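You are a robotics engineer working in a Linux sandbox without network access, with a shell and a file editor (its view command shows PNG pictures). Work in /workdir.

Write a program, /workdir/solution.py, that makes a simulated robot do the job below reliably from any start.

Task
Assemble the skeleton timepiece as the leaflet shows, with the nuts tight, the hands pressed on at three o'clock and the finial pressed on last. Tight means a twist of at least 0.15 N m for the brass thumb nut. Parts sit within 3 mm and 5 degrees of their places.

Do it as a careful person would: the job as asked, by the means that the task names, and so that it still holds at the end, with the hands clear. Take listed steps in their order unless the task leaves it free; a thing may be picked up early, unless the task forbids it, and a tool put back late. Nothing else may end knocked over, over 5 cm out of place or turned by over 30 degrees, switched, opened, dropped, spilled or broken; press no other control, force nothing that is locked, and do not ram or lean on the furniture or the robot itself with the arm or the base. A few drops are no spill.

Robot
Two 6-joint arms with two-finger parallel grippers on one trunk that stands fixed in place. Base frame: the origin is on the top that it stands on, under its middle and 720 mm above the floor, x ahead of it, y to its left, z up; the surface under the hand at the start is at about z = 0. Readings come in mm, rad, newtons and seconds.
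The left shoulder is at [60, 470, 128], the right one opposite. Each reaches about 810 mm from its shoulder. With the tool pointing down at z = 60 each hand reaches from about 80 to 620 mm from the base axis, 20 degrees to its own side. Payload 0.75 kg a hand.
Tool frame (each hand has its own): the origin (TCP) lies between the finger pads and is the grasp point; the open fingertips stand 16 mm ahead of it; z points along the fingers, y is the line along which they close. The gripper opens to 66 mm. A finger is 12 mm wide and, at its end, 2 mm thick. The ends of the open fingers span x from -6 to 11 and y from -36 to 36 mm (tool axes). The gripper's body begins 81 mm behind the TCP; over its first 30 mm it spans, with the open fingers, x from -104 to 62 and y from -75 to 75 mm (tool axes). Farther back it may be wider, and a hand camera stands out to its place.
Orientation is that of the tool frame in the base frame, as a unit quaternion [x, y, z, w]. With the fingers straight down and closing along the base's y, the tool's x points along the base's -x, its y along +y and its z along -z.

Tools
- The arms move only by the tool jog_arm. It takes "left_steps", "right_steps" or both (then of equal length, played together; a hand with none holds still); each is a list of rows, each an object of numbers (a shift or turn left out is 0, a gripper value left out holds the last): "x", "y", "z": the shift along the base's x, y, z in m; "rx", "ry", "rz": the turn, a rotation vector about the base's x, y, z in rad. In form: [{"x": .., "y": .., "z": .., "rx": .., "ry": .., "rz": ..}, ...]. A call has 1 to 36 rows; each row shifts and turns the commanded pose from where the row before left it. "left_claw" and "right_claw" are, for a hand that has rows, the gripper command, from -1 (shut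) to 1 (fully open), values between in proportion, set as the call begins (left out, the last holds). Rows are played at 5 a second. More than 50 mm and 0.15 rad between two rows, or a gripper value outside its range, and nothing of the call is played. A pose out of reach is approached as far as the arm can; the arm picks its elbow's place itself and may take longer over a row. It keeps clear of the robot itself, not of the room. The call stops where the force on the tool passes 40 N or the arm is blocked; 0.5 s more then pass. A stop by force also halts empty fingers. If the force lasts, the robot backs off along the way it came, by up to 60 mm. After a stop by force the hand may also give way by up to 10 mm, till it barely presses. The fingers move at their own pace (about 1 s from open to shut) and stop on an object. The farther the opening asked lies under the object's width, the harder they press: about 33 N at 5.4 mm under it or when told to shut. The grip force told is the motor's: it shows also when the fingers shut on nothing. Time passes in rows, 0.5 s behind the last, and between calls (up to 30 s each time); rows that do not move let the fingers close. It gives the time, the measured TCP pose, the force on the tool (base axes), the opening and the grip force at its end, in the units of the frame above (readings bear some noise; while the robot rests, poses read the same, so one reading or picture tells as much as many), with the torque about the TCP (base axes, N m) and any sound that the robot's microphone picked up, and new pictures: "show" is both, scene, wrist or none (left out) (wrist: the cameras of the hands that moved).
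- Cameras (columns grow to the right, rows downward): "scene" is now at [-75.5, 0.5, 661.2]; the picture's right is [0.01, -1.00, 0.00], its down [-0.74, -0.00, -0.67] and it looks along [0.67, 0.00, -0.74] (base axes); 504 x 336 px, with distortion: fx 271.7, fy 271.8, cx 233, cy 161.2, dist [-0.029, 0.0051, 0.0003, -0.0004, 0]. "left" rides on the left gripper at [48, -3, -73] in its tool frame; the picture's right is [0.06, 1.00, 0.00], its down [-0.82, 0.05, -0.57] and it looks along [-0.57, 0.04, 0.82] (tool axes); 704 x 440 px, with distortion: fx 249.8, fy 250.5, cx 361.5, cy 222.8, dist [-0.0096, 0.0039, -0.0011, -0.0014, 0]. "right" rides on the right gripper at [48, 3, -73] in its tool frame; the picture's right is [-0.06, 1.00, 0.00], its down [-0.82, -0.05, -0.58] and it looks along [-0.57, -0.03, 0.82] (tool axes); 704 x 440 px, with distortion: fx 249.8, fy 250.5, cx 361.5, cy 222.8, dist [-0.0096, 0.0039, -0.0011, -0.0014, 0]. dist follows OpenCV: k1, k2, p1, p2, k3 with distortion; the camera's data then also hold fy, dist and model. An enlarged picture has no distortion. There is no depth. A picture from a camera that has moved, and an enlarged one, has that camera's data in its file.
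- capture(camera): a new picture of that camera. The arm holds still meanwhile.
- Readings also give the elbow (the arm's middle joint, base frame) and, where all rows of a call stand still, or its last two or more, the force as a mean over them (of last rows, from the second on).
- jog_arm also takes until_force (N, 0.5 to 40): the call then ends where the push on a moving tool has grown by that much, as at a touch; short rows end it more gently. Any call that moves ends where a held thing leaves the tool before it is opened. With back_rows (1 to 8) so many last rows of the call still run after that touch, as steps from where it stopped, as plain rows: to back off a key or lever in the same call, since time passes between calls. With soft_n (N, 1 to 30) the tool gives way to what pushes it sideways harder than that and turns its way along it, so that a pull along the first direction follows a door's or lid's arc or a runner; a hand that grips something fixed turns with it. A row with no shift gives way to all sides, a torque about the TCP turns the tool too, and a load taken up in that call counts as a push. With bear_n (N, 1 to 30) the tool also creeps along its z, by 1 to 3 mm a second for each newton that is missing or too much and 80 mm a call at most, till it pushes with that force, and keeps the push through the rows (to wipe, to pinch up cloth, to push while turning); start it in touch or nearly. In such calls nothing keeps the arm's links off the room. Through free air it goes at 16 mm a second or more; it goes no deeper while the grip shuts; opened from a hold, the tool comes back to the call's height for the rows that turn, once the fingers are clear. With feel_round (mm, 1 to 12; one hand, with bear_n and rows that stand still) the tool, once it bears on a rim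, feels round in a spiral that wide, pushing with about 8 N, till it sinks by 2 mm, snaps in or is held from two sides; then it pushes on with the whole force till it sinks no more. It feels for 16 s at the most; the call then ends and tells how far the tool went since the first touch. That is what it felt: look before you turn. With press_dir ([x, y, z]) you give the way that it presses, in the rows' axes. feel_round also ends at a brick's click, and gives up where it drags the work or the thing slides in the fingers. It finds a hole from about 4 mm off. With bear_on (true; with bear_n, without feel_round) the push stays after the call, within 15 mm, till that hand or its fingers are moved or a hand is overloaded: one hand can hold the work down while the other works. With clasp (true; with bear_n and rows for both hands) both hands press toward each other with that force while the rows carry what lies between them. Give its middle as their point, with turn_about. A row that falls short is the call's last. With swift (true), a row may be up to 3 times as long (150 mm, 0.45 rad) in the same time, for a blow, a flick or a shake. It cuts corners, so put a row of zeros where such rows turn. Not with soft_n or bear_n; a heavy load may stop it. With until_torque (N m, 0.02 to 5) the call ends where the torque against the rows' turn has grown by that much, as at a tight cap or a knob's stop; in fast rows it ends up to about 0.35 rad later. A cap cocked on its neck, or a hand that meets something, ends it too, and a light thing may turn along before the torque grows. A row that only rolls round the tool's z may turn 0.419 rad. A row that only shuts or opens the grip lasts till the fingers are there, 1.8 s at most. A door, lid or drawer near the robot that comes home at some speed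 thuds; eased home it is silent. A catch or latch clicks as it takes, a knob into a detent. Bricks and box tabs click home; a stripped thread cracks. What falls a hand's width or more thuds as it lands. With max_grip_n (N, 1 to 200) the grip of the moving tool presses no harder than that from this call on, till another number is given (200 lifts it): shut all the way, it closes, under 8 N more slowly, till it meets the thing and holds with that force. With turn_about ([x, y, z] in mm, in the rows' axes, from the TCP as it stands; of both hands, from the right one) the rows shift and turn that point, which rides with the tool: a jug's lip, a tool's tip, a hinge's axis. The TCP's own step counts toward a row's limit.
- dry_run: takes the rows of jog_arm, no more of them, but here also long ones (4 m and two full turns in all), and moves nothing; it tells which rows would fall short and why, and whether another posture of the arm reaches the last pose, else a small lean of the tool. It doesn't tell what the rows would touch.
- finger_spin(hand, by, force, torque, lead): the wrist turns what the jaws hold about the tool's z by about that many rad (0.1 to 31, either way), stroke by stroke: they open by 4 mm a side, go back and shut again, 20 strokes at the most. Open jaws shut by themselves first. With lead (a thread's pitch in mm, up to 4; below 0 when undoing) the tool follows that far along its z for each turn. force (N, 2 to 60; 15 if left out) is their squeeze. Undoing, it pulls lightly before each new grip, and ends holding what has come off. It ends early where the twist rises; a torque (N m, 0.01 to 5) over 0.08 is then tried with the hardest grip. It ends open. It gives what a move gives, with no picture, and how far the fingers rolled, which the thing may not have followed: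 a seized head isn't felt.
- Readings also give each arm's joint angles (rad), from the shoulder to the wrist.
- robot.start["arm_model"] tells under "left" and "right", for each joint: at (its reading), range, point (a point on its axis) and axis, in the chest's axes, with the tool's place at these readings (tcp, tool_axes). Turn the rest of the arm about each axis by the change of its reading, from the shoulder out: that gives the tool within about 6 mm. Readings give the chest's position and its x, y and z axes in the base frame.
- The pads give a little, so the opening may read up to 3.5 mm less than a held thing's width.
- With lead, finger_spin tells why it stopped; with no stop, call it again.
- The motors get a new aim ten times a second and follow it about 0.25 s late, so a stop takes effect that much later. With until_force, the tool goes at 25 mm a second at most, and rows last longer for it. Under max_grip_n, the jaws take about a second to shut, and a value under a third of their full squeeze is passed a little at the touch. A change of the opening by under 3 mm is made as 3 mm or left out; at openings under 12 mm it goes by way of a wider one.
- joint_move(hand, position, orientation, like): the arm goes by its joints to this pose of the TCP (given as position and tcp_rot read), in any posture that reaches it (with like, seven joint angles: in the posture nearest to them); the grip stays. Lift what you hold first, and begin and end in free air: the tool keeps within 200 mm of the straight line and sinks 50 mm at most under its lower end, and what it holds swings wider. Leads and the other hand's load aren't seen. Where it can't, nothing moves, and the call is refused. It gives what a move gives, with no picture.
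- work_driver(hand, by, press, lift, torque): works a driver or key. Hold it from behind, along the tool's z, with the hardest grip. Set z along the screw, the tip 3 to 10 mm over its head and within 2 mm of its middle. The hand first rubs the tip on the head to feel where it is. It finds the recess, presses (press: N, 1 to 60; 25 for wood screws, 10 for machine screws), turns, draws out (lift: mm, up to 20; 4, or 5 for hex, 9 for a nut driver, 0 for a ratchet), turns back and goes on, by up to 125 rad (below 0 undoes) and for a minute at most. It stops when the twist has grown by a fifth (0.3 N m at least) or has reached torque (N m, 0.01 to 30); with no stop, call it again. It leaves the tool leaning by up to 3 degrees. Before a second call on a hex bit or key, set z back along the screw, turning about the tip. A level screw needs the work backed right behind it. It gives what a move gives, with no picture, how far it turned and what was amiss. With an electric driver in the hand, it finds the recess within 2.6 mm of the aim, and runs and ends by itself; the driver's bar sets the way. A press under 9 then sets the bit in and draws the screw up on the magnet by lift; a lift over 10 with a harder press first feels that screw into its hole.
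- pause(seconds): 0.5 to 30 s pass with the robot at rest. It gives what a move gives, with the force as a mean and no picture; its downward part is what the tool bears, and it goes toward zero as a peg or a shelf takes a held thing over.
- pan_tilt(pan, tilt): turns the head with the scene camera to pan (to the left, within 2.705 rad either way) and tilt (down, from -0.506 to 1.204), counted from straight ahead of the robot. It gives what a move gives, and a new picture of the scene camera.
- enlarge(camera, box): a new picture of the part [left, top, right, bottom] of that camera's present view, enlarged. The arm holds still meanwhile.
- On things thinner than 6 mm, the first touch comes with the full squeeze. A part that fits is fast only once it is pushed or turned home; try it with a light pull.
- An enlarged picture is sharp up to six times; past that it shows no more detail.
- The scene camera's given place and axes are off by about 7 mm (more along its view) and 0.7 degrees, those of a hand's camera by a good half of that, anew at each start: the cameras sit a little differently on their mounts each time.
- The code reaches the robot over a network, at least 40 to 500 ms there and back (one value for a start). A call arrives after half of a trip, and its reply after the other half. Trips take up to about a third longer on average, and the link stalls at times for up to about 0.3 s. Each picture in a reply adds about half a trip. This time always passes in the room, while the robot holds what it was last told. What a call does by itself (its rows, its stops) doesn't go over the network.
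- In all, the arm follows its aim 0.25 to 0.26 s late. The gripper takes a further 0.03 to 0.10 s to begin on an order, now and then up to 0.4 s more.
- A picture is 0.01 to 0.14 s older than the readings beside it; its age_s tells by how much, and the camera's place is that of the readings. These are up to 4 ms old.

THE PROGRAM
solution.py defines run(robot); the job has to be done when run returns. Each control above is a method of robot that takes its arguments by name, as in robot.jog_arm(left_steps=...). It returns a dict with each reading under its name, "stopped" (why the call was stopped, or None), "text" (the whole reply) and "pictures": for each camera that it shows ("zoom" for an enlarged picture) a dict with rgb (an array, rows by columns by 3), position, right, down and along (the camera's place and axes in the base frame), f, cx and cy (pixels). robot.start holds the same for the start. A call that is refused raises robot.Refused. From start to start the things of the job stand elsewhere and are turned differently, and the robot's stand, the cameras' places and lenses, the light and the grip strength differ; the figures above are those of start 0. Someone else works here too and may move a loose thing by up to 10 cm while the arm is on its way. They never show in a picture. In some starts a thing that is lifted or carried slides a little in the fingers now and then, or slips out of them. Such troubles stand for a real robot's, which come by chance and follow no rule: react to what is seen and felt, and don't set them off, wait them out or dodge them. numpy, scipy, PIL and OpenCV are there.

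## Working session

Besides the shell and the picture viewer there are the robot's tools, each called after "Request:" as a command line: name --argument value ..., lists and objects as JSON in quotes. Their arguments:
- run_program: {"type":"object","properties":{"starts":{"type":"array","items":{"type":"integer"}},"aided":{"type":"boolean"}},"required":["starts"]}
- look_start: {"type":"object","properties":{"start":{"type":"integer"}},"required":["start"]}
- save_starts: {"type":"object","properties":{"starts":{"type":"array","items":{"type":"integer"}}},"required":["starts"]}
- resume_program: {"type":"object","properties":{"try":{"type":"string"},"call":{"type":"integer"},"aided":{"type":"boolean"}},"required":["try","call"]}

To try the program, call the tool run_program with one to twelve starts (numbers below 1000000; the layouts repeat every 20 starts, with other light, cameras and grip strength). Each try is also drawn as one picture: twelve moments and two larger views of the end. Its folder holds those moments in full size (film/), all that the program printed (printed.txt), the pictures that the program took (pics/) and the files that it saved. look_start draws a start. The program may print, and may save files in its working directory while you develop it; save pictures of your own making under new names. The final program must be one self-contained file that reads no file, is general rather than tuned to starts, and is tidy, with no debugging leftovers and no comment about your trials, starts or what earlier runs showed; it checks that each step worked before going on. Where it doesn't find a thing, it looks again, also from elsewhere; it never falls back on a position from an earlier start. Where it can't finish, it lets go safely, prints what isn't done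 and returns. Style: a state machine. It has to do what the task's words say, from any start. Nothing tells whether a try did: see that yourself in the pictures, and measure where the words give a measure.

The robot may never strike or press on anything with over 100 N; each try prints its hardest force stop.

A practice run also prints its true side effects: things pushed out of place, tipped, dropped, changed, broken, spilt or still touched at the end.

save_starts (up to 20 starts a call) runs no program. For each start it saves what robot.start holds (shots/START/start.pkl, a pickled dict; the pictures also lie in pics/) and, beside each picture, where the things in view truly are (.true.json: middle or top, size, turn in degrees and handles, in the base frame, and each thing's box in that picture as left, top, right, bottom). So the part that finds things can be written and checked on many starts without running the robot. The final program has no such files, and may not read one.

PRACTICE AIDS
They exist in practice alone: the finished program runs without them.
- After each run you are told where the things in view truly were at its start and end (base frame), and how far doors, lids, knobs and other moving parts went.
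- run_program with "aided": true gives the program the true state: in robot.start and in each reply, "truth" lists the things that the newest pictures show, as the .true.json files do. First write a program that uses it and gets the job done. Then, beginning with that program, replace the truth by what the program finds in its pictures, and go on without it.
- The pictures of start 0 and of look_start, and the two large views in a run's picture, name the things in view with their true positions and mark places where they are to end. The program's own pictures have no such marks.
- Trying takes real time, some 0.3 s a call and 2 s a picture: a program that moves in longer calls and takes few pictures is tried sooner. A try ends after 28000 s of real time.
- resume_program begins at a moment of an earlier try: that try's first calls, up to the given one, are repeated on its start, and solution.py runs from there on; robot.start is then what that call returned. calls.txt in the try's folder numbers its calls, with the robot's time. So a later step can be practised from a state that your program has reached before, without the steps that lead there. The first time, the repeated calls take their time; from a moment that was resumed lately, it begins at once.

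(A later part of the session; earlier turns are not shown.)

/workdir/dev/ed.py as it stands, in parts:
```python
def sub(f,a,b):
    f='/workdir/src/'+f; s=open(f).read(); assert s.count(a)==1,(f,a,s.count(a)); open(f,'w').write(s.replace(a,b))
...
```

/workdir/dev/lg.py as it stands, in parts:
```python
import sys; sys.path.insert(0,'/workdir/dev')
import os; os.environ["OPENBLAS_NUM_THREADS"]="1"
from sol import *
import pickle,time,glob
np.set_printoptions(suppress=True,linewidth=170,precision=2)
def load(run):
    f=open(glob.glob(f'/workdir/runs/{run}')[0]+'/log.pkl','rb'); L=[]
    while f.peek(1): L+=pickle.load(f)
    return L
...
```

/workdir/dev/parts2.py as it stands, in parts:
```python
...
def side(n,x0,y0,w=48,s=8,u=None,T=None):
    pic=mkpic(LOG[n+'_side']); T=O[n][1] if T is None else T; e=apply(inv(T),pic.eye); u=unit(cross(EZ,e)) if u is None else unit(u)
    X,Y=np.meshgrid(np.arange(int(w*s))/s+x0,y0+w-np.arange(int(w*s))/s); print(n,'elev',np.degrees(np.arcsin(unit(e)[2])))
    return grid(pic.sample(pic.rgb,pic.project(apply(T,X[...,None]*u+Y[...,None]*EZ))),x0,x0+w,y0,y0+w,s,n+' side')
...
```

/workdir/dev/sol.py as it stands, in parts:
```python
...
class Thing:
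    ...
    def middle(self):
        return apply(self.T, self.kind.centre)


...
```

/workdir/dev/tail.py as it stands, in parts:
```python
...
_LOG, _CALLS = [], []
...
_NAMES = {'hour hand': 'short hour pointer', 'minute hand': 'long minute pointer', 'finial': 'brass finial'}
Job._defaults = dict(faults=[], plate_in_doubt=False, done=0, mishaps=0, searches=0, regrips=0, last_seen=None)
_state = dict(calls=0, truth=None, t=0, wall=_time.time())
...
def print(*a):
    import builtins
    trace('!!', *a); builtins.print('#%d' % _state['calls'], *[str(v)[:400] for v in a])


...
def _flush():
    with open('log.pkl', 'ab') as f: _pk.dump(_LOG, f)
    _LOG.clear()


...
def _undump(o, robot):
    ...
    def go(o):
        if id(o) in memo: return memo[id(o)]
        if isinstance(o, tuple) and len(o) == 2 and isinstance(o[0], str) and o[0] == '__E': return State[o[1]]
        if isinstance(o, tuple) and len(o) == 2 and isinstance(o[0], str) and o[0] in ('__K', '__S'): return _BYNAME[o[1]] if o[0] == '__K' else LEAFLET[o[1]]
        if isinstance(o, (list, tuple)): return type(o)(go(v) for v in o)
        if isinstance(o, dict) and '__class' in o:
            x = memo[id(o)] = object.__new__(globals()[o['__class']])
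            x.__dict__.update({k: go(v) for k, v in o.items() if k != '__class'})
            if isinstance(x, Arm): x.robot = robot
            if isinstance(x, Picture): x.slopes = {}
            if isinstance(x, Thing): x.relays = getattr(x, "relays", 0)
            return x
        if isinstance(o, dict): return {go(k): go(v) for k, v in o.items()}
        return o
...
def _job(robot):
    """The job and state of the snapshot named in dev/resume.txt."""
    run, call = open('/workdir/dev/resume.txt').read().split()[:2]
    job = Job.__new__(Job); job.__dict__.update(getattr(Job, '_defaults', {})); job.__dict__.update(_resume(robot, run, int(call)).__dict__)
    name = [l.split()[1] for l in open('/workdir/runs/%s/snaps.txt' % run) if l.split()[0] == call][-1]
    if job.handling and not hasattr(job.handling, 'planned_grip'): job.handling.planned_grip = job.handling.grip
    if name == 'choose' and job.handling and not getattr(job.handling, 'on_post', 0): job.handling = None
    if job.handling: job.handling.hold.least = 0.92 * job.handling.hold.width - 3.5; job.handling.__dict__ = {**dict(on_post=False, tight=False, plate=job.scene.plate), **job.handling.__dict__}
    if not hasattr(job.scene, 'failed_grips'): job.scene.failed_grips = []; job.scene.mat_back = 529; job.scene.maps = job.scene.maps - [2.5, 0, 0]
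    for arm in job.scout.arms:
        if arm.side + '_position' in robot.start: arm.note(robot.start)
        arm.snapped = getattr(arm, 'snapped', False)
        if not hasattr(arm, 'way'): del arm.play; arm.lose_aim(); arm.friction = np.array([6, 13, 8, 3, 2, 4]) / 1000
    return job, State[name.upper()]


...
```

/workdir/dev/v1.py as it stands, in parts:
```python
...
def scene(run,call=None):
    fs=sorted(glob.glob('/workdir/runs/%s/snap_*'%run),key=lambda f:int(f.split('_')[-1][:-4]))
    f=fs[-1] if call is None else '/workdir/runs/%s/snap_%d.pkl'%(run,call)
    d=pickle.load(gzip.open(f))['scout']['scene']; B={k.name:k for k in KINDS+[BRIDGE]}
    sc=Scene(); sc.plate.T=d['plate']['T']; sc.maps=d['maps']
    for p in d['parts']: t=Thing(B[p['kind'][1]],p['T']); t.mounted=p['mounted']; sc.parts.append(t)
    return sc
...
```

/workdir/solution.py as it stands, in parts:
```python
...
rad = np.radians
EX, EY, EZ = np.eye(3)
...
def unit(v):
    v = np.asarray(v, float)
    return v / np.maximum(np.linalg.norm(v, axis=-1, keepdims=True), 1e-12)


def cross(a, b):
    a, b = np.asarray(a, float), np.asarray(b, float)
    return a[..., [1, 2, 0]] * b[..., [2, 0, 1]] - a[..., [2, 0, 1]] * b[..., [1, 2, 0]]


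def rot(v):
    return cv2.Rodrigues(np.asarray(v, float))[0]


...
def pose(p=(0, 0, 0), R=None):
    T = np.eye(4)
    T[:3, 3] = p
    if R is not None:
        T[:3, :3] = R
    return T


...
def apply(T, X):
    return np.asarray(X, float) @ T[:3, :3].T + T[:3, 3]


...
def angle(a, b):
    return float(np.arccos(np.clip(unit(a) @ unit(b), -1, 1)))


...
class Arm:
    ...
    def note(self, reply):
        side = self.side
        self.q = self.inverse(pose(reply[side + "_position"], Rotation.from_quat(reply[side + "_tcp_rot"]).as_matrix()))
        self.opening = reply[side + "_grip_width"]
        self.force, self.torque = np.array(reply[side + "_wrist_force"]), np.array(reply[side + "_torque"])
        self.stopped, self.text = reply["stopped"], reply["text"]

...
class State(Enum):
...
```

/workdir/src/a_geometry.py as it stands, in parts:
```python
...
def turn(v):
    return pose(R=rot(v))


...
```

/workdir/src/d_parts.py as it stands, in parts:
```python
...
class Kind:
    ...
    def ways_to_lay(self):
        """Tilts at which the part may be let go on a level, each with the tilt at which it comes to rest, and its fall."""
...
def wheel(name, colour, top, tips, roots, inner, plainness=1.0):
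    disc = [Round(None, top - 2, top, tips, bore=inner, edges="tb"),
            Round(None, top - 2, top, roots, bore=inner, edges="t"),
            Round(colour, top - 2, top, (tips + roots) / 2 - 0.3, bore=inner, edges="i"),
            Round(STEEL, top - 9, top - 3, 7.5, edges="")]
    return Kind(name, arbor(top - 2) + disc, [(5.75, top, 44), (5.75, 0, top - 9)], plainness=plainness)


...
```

```bash
cd /workdir; ls runs | tail -30; ls runs/040_start10 | head -80; cat dev/t29.py dev/t30.py dev/t4.py dev/build.py dev/ed.py; df -h /workdir; free -m; nproc
```

```text
026_start3
027_start3
028_start3
029_start3
030_start3
031_start3
032_start3
033_start3
034_start3
035_start3
036_start3
037_start3
038_start1
038_start11
038_start13
038_start15
038_start17
038_start18
038_start7
038_start9
039_start7
040_start1
040_start10
040_start12
040_start13
040_start16
040_start17
040_start2
040_start4
041_start0
calls.pkl
calls.txt
film.png
printed.txt
snap_1012.pkl
snap_1054.pkl
snap_1059.pkl
snap_1063.pkl
snap_1082.pkl
snap_1092.pkl
snap_1095.pkl
snap_1104.pkl
snap_1122.pkl
snap_1128.pkl
snap_1137.pkl
snap_1143.pkl
snap_1184.pkl
snap_1189.pkl
snap_123.pkl
snap_1242.pkl
snap_1257.pkl
snap_153.pkl
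snap_184.pkl
snap_253.pkl
snap_293.pkl
snap_321.pkl
snap_358.pkl
snap_373.pkl
snap_399.pkl
snap_435.pkl
snap_457.pkl
snap_487.pkl
snap_500.pkl
snap_518.pkl
snap_532.pkl
snap_579.pkl
snap_592.pkl
snap_696.pkl
snap_715.pkl
snap_728.pkl
snaps.txt
solution.py
trace.txt
from lg import *
src=open('/workdir/solution.py').read(); G={}; exec(src,G); G['trace']=print
class R: start={}; Refused=Exception
job=G['_resume'](R,'038_start1',234); sc=job.scout; S=job.scene
p=[p for p in S.parts if p.kind.name=='finial'][0]; print(p.T, S.aside(np.array([[499,y,5.] for y in (-396,-393,-390,-387)])))
P=G['Planner'](sc.arms[1],S,p,p.T)
for h,f,c in P.picks[:14]: print(round(np.degrees(h.pitch)),apply(h.T,PAD),'%.1f'%h.cost,c.min().round(1),c.argmin())
print([np.degrees(t) for t in p.kind.resting_tilts()])
for pitch in (60,-60,50,-50):
  print(pitch,[(apply(h.T,PAD).round(1).tolist(),c.min().round(1)) for h,f,c in P.picks if round(np.degrees(h.pitch))==pitch][:4])
m=G['plan_move'](sc.arms,S,p,G['LEAFLET'][17]); print(m.cost,m.final,np.degrees(m.hold.pitch),m.goal)
"""t30.py RUNNO starts...: offline plan of all steps from the first choose snapshot; prints costly ones"""
from lg import *
src=open('/workdir/solution.py').read(); G={}; exec(src,G); G['trace']=lambda *a:None
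class R: start={}; Refused=Exception
for s in sys.argv[2:]:
    run='%s_start%s'%(sys.argv[1],s); c=int(open('/workdir/runs/%s/snaps.txt'%run).read().split()[0])
    job=G['_resume'](R,run,c); sc=job.scout; S=job.scene; out=[]; t=time.time()
    for st in G['LEAFLET']:
        P=[p for p in S.parts if p.kind is st.kind and not p.mounted]
        if not P: out.append('MISSING '+st.kind.name); continue
        chain=[]
        for k in range(4):
            m=min((G['plan_move'](sc.arms,S,p,st) for p in P),key=lambda m:m.cost)
            chain.append('%s%d/%.0f'%(m.arm.side[0],round(np.degrees(m.hold.pitch)) if m.hold else 999,m.cost))
            if m.final or not m.hold: break
            tilt=round(np.degrees(angle(m.part.T[:3,2],EZ))); chain[-1]+='(t%d)'%tilt
            m.part.T=m.goal; m.part.relays+=1; P=[m.part]
        out.append(st.kind.name[:4]+':'+'>'.join(chain))
        m.part.T,m.part.mounted=S.plate.T@st.seat,True
        if st.fixing=='SCREW':
            mv,sp=G['plan_strokes'](sc.arms,S,m.part,m.part.T); out[-1]+='[%s%d,%d]'%(mv.arm.side[0],np.degrees(mv.hold.pitch)+.5,len(sp))
    print(run,' '.join(out),'%.0fs'%(time.time()-t),flush=True)
from v1 import *
NAME={'short hour pointer':'hour hand','long minute pointer':'minute hand','brass finial':'finial'}
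def truths(L):
    out=[]
    for e in L:
        for t in e['truth'] or []:
            n=NAME.get(t['name'],t['name'])
            if n in [k.name for k in KINDS+[BRIDGE]] and not any(o[0]==n and np.linalg.norm(o[1]-t['centre'])<3 for o in out): out.append((n,np.array(t['centre']),t['tilt'],t['yaw']))
    return out
if __name__=='__main__':
  for d in sorted(glob.glob('/workdir/runs/%s_start*'%sys.argv[1])):
    run=d.split('/')[-1]; L=load(run); T=truths(L); sc=scene(run); print('==',run,sc.plate.T[:3,3],np.degrees(heading(sc.plate.T[:3,0])).round(2))
    used=set(); errs=[]
    for p in sc.parts:
        k=p.kind; m=p.middle
        i=min(range(len(T)),key=lambda i:np.linalg.norm(T[i][1]-m)); t=T[i]; tilt=np.degrees(angle(p.T[:3,2],EZ))
        if k.reversible: tilt=min(tilt,180-tilt); tt=min(t[2],180-t[2])
        else: tt=t[2]
        if t[0]!=k.name or np.linalg.norm(t[1]-m)>8 or abs(tilt-tt)>6: print('  BAD',k.name,m.round(),round(tilt),'true',t)
        else: errs.append(np.r_[m-t[1],m[1]])
        if t[0]==k.name: used.add(i)
    errs=np.array(errs); print('  missed',[T[i] for i in range(len(T)) if i not in used])
    for s in (1,-1): e=errs[errs[:,3]*s>0,:3]; print('  err mean',np.mean(e,0),'sd',np.std(e,0))
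"""build.py            -> dev/sol.py only
build.py dev [exp.py] -> solution.py with dev tail (and an experiment)
build.py final        -> clean solution.py"""
import glob,sys
src=''.join(open(f).read() for f in sorted(glob.glob('/workdir/src/*.py')))
open('/workdir/dev/sol.py','w').write(src)
if len(sys.argv)>1:
    if sys.argv[1]=='dev': src+=open('/workdir/dev/tail.py').read()+''.join(open(f).read() for f in sys.argv[2:])
    else: src=''.join(l for l in src.splitlines(True) if not l.rstrip().endswith('#dev'))
    open('/workdir/solution.py','w').write(src)
def sub(f,a,b):
    f='/workdir/src/'+f; s=open(f).read(); assert s.count(a)==1,(f,a,s.count(a)); open(f,'w').write(s.replace(a,b))
def between(f,a,b,new):
    f='/workdir/src/'+f; s=open(f).read(); i=s.index(a); j=s.index(b,i+1) if b else len(s); open(f,'w').write(s[:i]+new+s[j:])
Filesystem      Size  Used Avail Use% Mounted on
/dev/vda        252G  4.3G   77G   6% /
               total        used        free      shared  buff/cache   available
Mem:            3984         338        3597          13         272        3646
Swap:              0           0           0
2
```

```bash
cd /workdir/dev; cat lg.py | head -40; cat v1.py | head -60; cat v2.py v3.py | head -70; python - <<'E'
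from ed import *
sub('d_parts.py','[(5.75, top, 44), (5.75, 0, top - 9)], plainness=plainness)','[(5.75, top, 44), (5.75, 0, top - 9)], plainness=plainness, balance=11 + top / 2)')
s=open('tail.py').read()
s=s.replace("""    with open('log.pkl', 'ab') as f: _pk.dump(_LOG, f)
    _LOG.clear()""","""    import os
    k = _state.setdefault('file', 0)
    with open('log%02d.pkl' % k, 'ab') as f: _pk.dump(_LOG, f)
    if os.path.getsize('log%02d.pkl' % k) > 30e6: _state['file'] += 1
    _LOG.clear()""")
i=s.index("    if job.handling and not hasattr(job.handling, 'planned_grip')"); j=s.index("    return job, State[name.upper()]")
s=s[:i]+"""    for o, d in (job.scene, dict(tried_grips=[])), (job.scout, dict(hunches=[], examined=[], last_seen={})), (job, dict(relays=0)):
        o.__dict__ = {**d, **o.__dict__}
    if job.handling: job.handling.__dict__ = {**dict(genuine=True, origin=job.handling.part.T), **job.handling.__dict__}; job.handling.hold.kind = job.handling.kind
    for arm in job.scout.arms:
        if arm.side + '_position' in robot.start: arm.note(robot.start)
"""+s[j:]
s=s.replace("Job._defaults = dict(faults=[], plate_in_doubt=False, done=0, mishaps=0, searches=0, regrips=0, last_seen=None)","Job._defaults = dict(faults=[], plate_in_doubt=False, done=0, mishaps=0, searches=0, regrips=0, relays=0)")
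s=s.replace("""            if isinstance(x, Thing): x.relays = getattr(x, "relays", 0)\n""","")
open('tail.py','w').write(s)
E
cd ..; python dev/build.py dev; python - <<'E'
src=open('/workdir/solution.py').read(); G={}; exec(src,G)
import numpy as np
for k in G['KINDS']:
    print(k.name,[(round(np.degrees(a)),round(np.degrees(b)),round(f,1)) for a,b,f in k.ways_to_lay()])
E
```

```text
import sys; sys.path.insert(0,'/workdir/dev')
import os; os.environ["OPENBLAS_NUM_THREADS"]="1"
from sol import *
import pickle,time,glob
np.set_printoptions(suppress=True,linewidth=170,precision=2)
def load(run):
    f=open(glob.glob(f'/workdir/runs/{run}')[0]+'/log.pkl','rb'); L=[]
    while f.peek(1): L+=pickle.load(f)
    return L
def calls(run): return pickle.load(open(f'/workdir/runs/{run}/calls.pkl','rb'))
def pic(e):
    d=dict(e['data']); d['rgb']=cv2.imdecode(d['rgb'],1); p=Picture(d,e['camera']); p.blocked=cv2.imdecode(e['blocked'],0); return p
def draw(p,items=(),screens=(),text=''):
    im=p.rgb[:,:,::-1].copy()
    for k,(solids,T) in enumerate(items):
        for u in Outline(p,solids,T,screens).uv: cv2.circle(im,tuple(np.round(u*4).astype(int)),4,[(255,0,255),(0,255,0),(0,0,255)][k%3],-1,cv2.LINE_AA,2)
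    cv2.putText(im,text,(3,22),0,.8,(0,255,255),2); return im
def sheet(ims,cols,w=400,name='m'):
    ims=[cv2.resize(i,(w,int(w*ims[0].shape[0]/ims[0].shape[1])),interpolation=cv2.INTER_AREA) for i in ims]
    while len(ims)%cols: ims.append(ims[0]*0)
    cv2.imwrite(f'/workdir/view/{name}.png',np.vstack([np.hstack(ims[i:i+cols]) for i in range(0,len(ims),cols)]))

def plate_true(s):
    s%=20
    return pose([368 if s==18 else 418,-50 if s in(4,11) else 50 if s in(12,15) else 0,36])
"""v1.py RUN [tag] : sheet of pictures of a tag, with the final scene drawn"""
from lg import *
import gzip
def scene(run,call=None):
    fs=sorted(glob.glob('/workdir/runs/%s/snap_*'%run),key=lambda f:int(f.split('_')[-1][:-4]))
    f=fs[-1] if call is None else '/workdir/runs/%s/snap_%d.pkl'%(run,call)
    d=pickle.load(gzip.open(f))['scout']['scene']; B={k.name:k for k in KINDS+[BRIDGE]}
    sc=Scene(); sc.plate.T=d['plate']['T']; sc.maps=d['maps']
    for p in d['parts']: t=Thing(B[p['kind'][1]],p['T']); t.mounted=p['mounted']; sc.parts.append(t)
    return sc
if __name__=='__main__':
    run=sys.argv[1]; tag=sys.argv[2] if len(sys.argv)>2 else 'examine'; sc=scene(run)
    ims=[draw(pic(e),[(p.kind.solids,p.T) for p in sc.parts],text=str(i)) for i,e in enumerate(load(run)) if e['tag']==tag]
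    sheet(ims,6,320)
"""v2.py RUN first last [cols width]: logged pictures between two call numbers, with their marks"""
from lg import *
B={k.name:k for k in KINDS+[BRIDGE,PLATE]}
L=load(sys.argv[1]); a,b=int(sys.argv[2]),int(sys.argv[3]); ims=[]
for e in L:
    if a<=e['call']<=b:
        M=e.get('marks',[]); p=pic(e); im=p.rgb[:,:,::-1].copy()
        if max(im.shape)<900: im=cv2.resize(im,None,fx=1,fy=1)
        for k,(n,T) in enumerate(M):
            for u in Outline(p,PLATE_MARKS if n=='plate' else B[n].solids,T,[(B[m].solids,U) for m,U in M if m!=n]).uv: cv2.circle(im,tuple(np.round(u*4).astype(int)),4,[(255,0,255),(0,255,0),(0,0,255)][k%3],-1,cv2.LINE_AA,2)
        cv2.putText(im,'%d %s'%(e['call'],e['tag']),(3,22),0,.8,(0,255,255),2); ims.append(im)
cols=int(sys.argv[4]) if len(sys.argv)>4 else 3
sheet(ims,cols,int(sys.argv[5]) if len(sys.argv)>5 else 1900//cols)
"""v3.py RUN first last halfmm: crops round the marked part, without and with the marks"""
from lg import *
B={k.name:k for k in KINDS+[BRIDGE,PLATE]}
L=load(sys.argv[1]); a,b=int(sys.argv[2]),int(sys.argv[3]); half=float(sys.argv[4]); top=[];bot=[]
for e in L:
    M=[m for m in e.get('marks',[]) if m[0]!='plate']
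    if a<=e['call']<=b and M:
        n,T=M[-1]; p=pic(e); c=apply(T,B[n].centre); u=p.project(c); k=150/(half*p.scale(c))
        A=np.float32([[k,0,150-k*u[0]],[0,k,150-k*u[1]]]); im=cv2.warpAffine(p.rgb[:,:,::-1],A,(300,300),flags=cv2.INTER_CUBIC)
        im=np.uint8(255*(im/255.)**float(sys.argv[5] if len(sys.argv)>5 else .7)); top.append(im.copy())
        for v in Outline(p,B[n].solids,T).uv: cv2.circle(im,tuple(np.round((A@np.r_[v,1])*4).astype(int)),4,(255,0,255),-1,cv2.LINE_AA,2)
        cv2.putText(im,str(e['call']),(3,22),0,.7,(0,255,255),2); bot.append(im)
sheet([np.vstack(x) for x in zip(top,bot)],min(6,len(top)),300)
mainspring barrel [(0, 0, np.float64(0.0)), (15, 0, np.float64(6.2)), (30, 0, np.float64(11.3)), (45, 0, np.float64(15.0)), (60, 0, np.float64(17.2)), (75, 0, np.float64(19.0)), (129, 129, np.float64(0.0)), (150, 129, np.float64(6.7)), (180, 180, np.float64(0.0))]
center wheel [(0, 0, np.float64(0.0)), (39, 39, np.float64(0.0)), (60, 39, np.float64(5.4)), (130, 130, np.float64(0.0)), (150, 130, np.float64(3.7)), (180, 180, np.float64(0.0))]
third wheel [(0, 0, np.float64(0.0)), (51, 51, np.float64(0.0)), (60, 51, np.float64(1.8)), (75, 51, np.float64(3.7)), (129, 129, np.float64(0.0)), (150, 129, np.float64(3.5)), (180, 180, np.float64(0.0))]
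fourth wheel [(0, 0, np.float64(0.0)), (61, 61, np.float64(0.0)), (75, 61, np.float64(1.9)), (130, 130, np.float64(0.0)), (150, 130, np.float64(2.8)), (180, 180, np.float64(0.0))]
escape wheel [(0, 0, np.float64(0.0)), (74, 74, np.float64(0.0)), (90, 74, np.float64(1.2)), (123, 123, np.float64(0.0)), (135, 123, np.float64(2.1)), (150, 123, np.float64(3.7)), (180, 180, np.float64(0.0))]
pallet anchor [(0, 0, np.float64(0.0)), (90, 90, np.float64(0.0)), (105, 90, np.float64(5.5)), (120, 90, np.float64(10.2)), (135, 90, np.float64(13.9)), (150, 90, np.float64(16.2)), (180, 180, np.float64(0.0))]
bell stem [(0, 0, np.float64(0.0)), (90, 90, np.float64(0.0)), (105, 90, np.float64(6.2)), (120, 90, np.float64(11.4)), (135, 90, np.float64(15.3)), (150, 90, np.float64(17.7)), (180, 180, np.float64(0.0))]
brass pillar [(0, 0, np.float64(0.0)), (90, 90, np.float64(0.0)), (105, 90, np.float64(5.5)), (120, 90, np.float64(10.0)), (135, 90, np.float64(13.3)), (180, 180, np.float64(0.0))]
steel bell [(0, 0, np.float64(0.0)), (15, 0, np.float64(6.4)), (30, 0, np.float64(11.7)), (45, 0, np.float64(15.5)), (180, 180, np.float64(0.0))]
brass thumb nut [(0, 0, np.float64(0.0)), (15, 0, np.float64(1.6)), (30, 0, np.float64(2.6)), (45, 0, np.float64(3.4)), (60, 0, np.float64(4.7)), (90, 90, np.float64(0.0)), (105, 90, np.float64(1.3)), (180, 180, np.float64(0.0))]
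clock face [(0, 0, np.float64(0.0)), (15, 0, np.float64(3.2)), (30, 0, np.float64(9.6)), (45, 0, np.float64(15.0)), (60, 0, np.float64(18.9)), (90, 90, np.float64(0.0)), (180, 180, np.float64(0.0))]
hour hand [(0, 0, np.float64(0.0)), (15, 0, np.float64(1.4)), (30, 0, np.float64(2.4)), (90, 90, np.float64(0.0)), (105, 90, np.float64(1.1)), (180, 180, np.float64(0.0))]
minute hand [(0, 0, np.float64(0.0)), (15, 0, np.float64(1.4)), (30, 0, np.float64(2.4)), (90, 90, np.float64(0.0)), (105, 90, np.float64(1.1)), (180, 180, np.float64(0.0))]
finial [(0, 0, np.float64(0.0)), (15, 0, np.float64(1.5)), (30, 0, np.float64(2.4)), (90, 90, np.float64(0.0)), (105, 90, np.float64(0.4)), (167, 167, np.float64(0.0)), (180, 180, np.float64(0.0))]
```

```bash
cd /workdir/dev; python - <<'E'
s=open('lg.py').read()
s=s.replace("""    f=open(glob.glob(f'/workdir/runs/{run}')[0]+'/log.pkl','rb'); L=[]
    while f.peek(1): L+=pickle.load(f)
""","""    L=[]
    for n in sorted(glob.glob(f'/workdir/runs/{run}/log*.pkl')):
        f=open(n,'rb')
        while f.peek(1): L+=pickle.load(f)
""")
open('lg.py','w').write(s)
E
cat > t30.py <<'E'
"""t30.py RUNNO starts...: offline plan of all steps from the first choose snapshot; prints costly ones"""
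from lg import *
src=open('/workdir/solution.py').read(); G={}; exec(src,G); G['trace']=lambda *a:None
class R: start={}; Refused=Exception
def loadjob(run,c=None):
    c=c or int(open('/workdir/runs/%s/snaps.txt'%run).read().split()[0])
    job=G['_resume'](R,run,c); job.scene.tried_grips=[]; return job
def tilt(T): return round(np.degrees(angle(T[:3,2],EZ)))
def chain_for(job,P,st):
    chain=[]; S=job.scene; S.tried_grips=[]
    for k in range(6):
        t=time.process_time()
        m=min((G['plan_move'](job.scout.arms,S,p,st,k) for p in P),key=lambda m:m.cost)
        chain.append('%s%d/%.0f'%(m.arm.side[0],round(np.degrees(m.hold.pitch)) if m.hold else 999,m.cost))
        if time.process_time()-t>6: chain[-1]+='{%.0fs}'%(time.process_time()-t)
        if m.final or not m.hold: break
        a=tilt(m.goal); rest=min(m.part.kind.ways_to_lay(),key=lambda w:abs(np.degrees(w[0])-a))[1]
        chain[-1]+='(t%d>%d>%d)'%(tilt(m.part.T),a,round(np.degrees(rest)))
        T=m.goal
        if abs(np.degrees(rest)-a)>1:
            ax=unit(cross(EZ,T[:3,2])); Rn=rot(ax*(rest-rad(a)))@T[:3,:3]; k_=m.part.kind
            lvl=apply(T,k_.core)[:,2].min(); mid=apply(T,k_.centre); mid[2]=lvl-((k_.core-k_.centre)@Rn[2]).min(); T=pose(mid-Rn@k_.centre,Rn)
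        m.part.T=T; P=[m.part]
    return m,'>'.join(chain)
if __name__=='__main__':
  for s in sys.argv[2:]:
    run='%s_start%s'%(sys.argv[1],s); job=loadjob(run); sc=job.scout; S=job.scene; out=[]; t=time.time()
    for st in G['LEAFLET']:
        P=[p for p in S.parts if p.kind is st.kind and not p.mounted]
        if not P: out.append('MISSING '+st.kind.name); continue
        m,c=chain_for(job,P,st)
        out.append(st.kind.name[:4]+':'+c)
        m.part.T,m.part.mounted=S.plate.T@st.seat,True
        if st.fixing=='SCREW':
            mv,sp=G['plan_strokes'](sc.arms,S,m.part,m.part.T); out[-1]+='[%s%d,%d]'%(mv.arm.side[0],np.degrees(mv.hold.pitch)+.5,len(sp))
    print(run,' '.join(out),'%.0fs'%(time.time()-t),flush=True)
E
(python t30.py 040 1 2 4 10 > /tmp/a.txt 2>&1 &  python t30.py 040 12 13 16 17 > /tmp/b.txt 2>&1; wait); cat /tmp/a.txt /tmp/b.txt
```

```text
040_start1 main:l10/0 cent:l10/0 thir:l-10/1 four:l20/3 esca:l20/4 pall:l30/7 bell:r20/2 bras:l-10/1 bras:l-10/1(t0>0>0)>r-10/1 stee:r10/5 brid:l20/3 bras:l40/6[l0,27] bras:r0/2[r0,27] bras:r10/2[r20,13] cloc:r30/14 hour:r20/8 minu:r-30/8 fini:r-60/55 33s
Traceback (most recent call last):
  File "/workdir/dev/t30.py", line 27, in <module>
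    run='%s_start%s'%(sys.argv[1],s); job=loadjob(run); sc=job.scout; S=job.scene; out=[]; t=time.time()
                                          ~~~~~~~^^^^^
  File "/workdir/dev/t30.py", line 7, in loadjob
    job=G['_resume'](R,run,c); job.scene.tried_grips=[]; return job
  File "<string>", line 2596, in _resume
FileNotFoundError: [Errno 2] No such file or directory: '/workdir/runs/040_start2/snap_129.pkl'
040_start12 main:l0/0 cent:l0/0 thir:l0/0 four:l10/1 esca:l10/3 pall:l20/4 bell:r20/1 bras:l-10/1 bras:l60/12 stee:r20/7 brid:l0/2 bras:l30/4[l0,26] bras:r0/2[r0,26] bras:r50/7[r40,12] cloc:r-10/2{7s}(t10>0>0)>l0/2 hour:r20/16{21s}(t0>0>0)>l10/7 MISSING minute hand fini:r30/7 62s
Traceback (most recent call last):
  File "/workdir/dev/t30.py", line 27, in <module>
    run='%s_start%s'%(sys.argv[1],s); job=loadjob(run); sc=job.scout; S=job.scene; out=[]; t=time.time()
                                          ~~~~~~~^^^^^
  File "/workdir/dev/t30.py", line 7, in loadjob
    job=G['_resume'](R,run,c); job.scene.tried_grips=[]; return job
  File "<string>", line 2596, in _resume
FileNotFoundError: [Errno 2] No such file or directory: '/workdir/runs/040_start13/snap_143.pkl'
```

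```bash
cd /workdir/dev; for d in ../runs/040_start* ../runs/038_start* ../runs/024_start*; do echo $d $(ls $d | grep snap_ | sed 's/snap_//;s/.pkl//' | sort -n | head -3) / $(head -1 $d/snaps.txt); done; cat > t31.py <<'E'
"""t31.py RUN call: plans for tipped parts at some places"""
from t30 import *
job=loadjob(sys.argv[1],int(sys.argv[2])); S=job.scene; rng=np.random.default_rng(int(sys.argv[3])); L=G['LEAFLET']
cases=[(0,129),(0,180),(1,39),(1,130),(1,180),(2,51),(3,61),(4,74),(4,123),(5,90),(6,90),(7,90),(9,180),(11,90),(11,180),(14,180),(15,90),(15,180),(16,90),(17,90),(17,167)]
for i,t in cases:
    st=L[i]; k=st.kind; p=[p for p in S.parts if p.kind is k and not p.mounted]
    if not p: continue
    p=p[0]; T0=p.T; place=p.middle.copy(); place[2]=apply(T0,k.core)[:,2].min()
    spin=rng.uniform(0,6.28) if k.keyed else 0
    p.T=G['lying'](k,place,rad(t))[rng.integers(32)]
    if k is G['ANCHOR'] and t==90: p.T=p.T@turn(EZ*rng.choice([np.pi/2,-np.pi/2]))
    if k in (G['HOUR'],G['MINUTE']) and t==90: p.T=p.T@turn(EZ*rng.choice([2.2,-2.2]))
    t0=time.process_time(); m,c=chain_for(job,[p],st); print(k.name,t,place.round(),c,'%.0fs'%(time.process_time()-t0),flush=True); p.T=T0
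E

```

```text
../runs/040_start1 131 146 162 / 131 choose 0
../runs/040_start10 123 153 184 / 123 choose 0
../runs/040_start12 146 156 180 / 146 choose 0
../runs/040_start13 387 400 436 / 143 choose 0
../runs/040_start16 / 125 choose 0
../runs/040_start17 / 147 choose 0
../runs/040_start2 / 129 choose 0
../runs/040_start4 141 151 173 / 141 choose 0
../runs/038_start1 131 141 160 / 131 choose 15
../runs/038_start11 133 153 168 / 133 choose 15
../runs/038_start13 143 156 171 / 143 choose 15
../runs/038_start15 131 151 165 / 131 choose 15
../runs/038_start17 141 151 164 / 141 choose 15
../runs/038_start18 131 151 163 / 131 choose 15
../runs/038_start7 140 160 176 / 140 choose 15
../runs/038_start9 123 132 151 / 123 choose 15
../runs/024_start13 143 155 176 / 143 choose 0
../runs/024_start3 123 135 158 / 123 choose 0
../runs/024_start4 139 / 139 choose 0
../runs/024_start6 137 151 174 / 137 choose 0
../runs/024_start7 127 138 151 / 127 choose 0
```

```bash
cd /workdir/dev; (timeout 560 python t31.py 040_start1 131 1 > /tmp/a.txt 2>&1 &  timeout 560 python t31.py 040_start10 123 2 > /tmp/b.txt 2>&1; wait); cat /tmp/a.txt; echo; cat /tmp/b.txt
```

```text
mainspring barrel 129 [542. 387.   1.] l-80/13(t129>30>0)>l0/0 2s
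mainspring barrel 180 [542. 387.   1.] l160/4(t180>129>129)>r-90/9(t129>30>0)>r30/3 5s
center wheel 39 [382. 397.   0.] l20/1 2s
center wheel 130 [382. 397.   0.] l110/7(t130>60>39)>l20/1 5s
center wheel 180 [382. 397.   0.] l150/6(t180>130>130)>l100/11(t130>39>39)>l20/1 4s
third wheel 51 [412. 284.  10.] l30/2 2s
fourth wheel 61 [482. 180.  10.] l-50/33 2s
escape wheel 74 [348. 265.  10.] l60/7 2s
escape wheel 123 [348. 265.  10.] l100/3(t123>74>74)>r-50/6 6s
pallet anchor 90 [333. 190.  10.] l90/15{16s}(t90>90>90)>r-60/45{7s}(t90>0>0)>r0/3 24s
bell stem 90 [518. -78.  10.] r-90/65{13s}(t90>90>90)>l-50/9{8s} 22s
brass pillar 90 [254. 166.  10.] l-50/7 3s
steel bell 180 [ 483. -271.   10.] r180/2(t180>180>180)>r180/2(t180>180>180)>r180/2(t180>180>180)>r180/2(t180>180>180)>r180/2(t180>180>180)>r180/2(t180>180>180) 20s
brass thumb nut 90 [ 273. -181.   10.] r-60/9 3s
brass thumb nut 180 [ 273. -181.   10.] r-130/10(t180>90>90)>r-50/7 7s
clock face 180 [ 424. -354.   10.] r-140/9(t180>90>90)>r50/7{11s}(t90>0>0)>l10/2 15s
hour hand 90 [ 408. -191.   10.] r80/22{9s}(t90>30>0)>r20/8 10s
hour hand 180 [ 408. -191.   10.] r-150/13(t180>105>90)>r60/19{9s}(t90>0>0)>r20/8 14s
minute hand 90 [ 368. -259.   10.] r80/22{11s}(t90>30>0)>r-30/8 14s
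finial 90 [ 500. -397.    0.] r90/154(t90>30>0)>l10/5 6s
finial 167 [ 500. -397.    0.] r-140/40(t167>105>90)>r60/11 6s

mainspring barrel 129 [474. 339.  10.] l110/8(t129>60>0)>r30/3 4s
mainspring barrel 180 [474. 339.  10.] l160/4(t180>129>129)>r-90/9(t129>30>0)>r30/3 5s
center wheel 39 [385. 377.  10.] l20/1 2s
center wheel 130 [385. 377.  10.] l90/7(t130>39>39)>r30/2 4s
center wheel 180 [385. 377.  10.] l120/13(t180>60>39)>l20/1 4s
third wheel 51 [476. 254.  10.] l50/4 2s
fourth wheel 61 [411. 194.  10.] l-50/7 2s
escape wheel 74 [262. 164.  10.] l50/6 3s
escape wheel 123 [262. 164.  10.] l100/3(t123>74>74)>r40/6 7s
pallet anchor 90 [357. 206.  10.] l60/27{19s}(t90>0>0)>r0/3 20s
bell stem 90 [ 505. -211.   10.] r-60/28 5s
brass pillar 90 [253. 383.  10.] l60/8 3s
steel bell 180 [ 396. -383.   10.] r180/2(t180>180>180)>l180/2(t180>180>180)>l180/2(t180>180>180)>l180/2(t180>180>180)>l180/2(t180>180>180)>l180/2(t180>180>180) 25s
brass thumb nut 90 [ 243. -155.   10.] r50/7 4s
brass thumb nut 180 [ 243. -155.   10.] l-130/9(t180>90>90)>l60/9 8s
clock face 180 [ 392. -249.   10.] r-130/8(t180>90>90)>l-40/18{7s} 10s
hour hand 90 [ 424. -179.   10.] r80/22{15s}(t90>30>0)>r20/8 17s
hour hand 180 [ 424. -179.   10.] r-140/20(t180>105>90)>r60/33{8s}(t90>0>0)>l-10/7 13s
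minute hand 90 [ 461. -379.   10.] r90/27{9s}(t90>30>0)>l-10/6 12s
finial 90 [ 501. -316.   10.] r110/8(t90>90>90)>l-60/11 7s
finial 167 [ 501. -316.   10.] r-150/9(t167>105>90)>r90/10(t90>30>0)>l10/5 11s
```

```bash
cd /workdir; echo "99 99 110" > dev/stop.txt; python dev/build.py dev; python -c "compile(open('solution.py').read(),'s','exec')"
```

```text
(no output)
```

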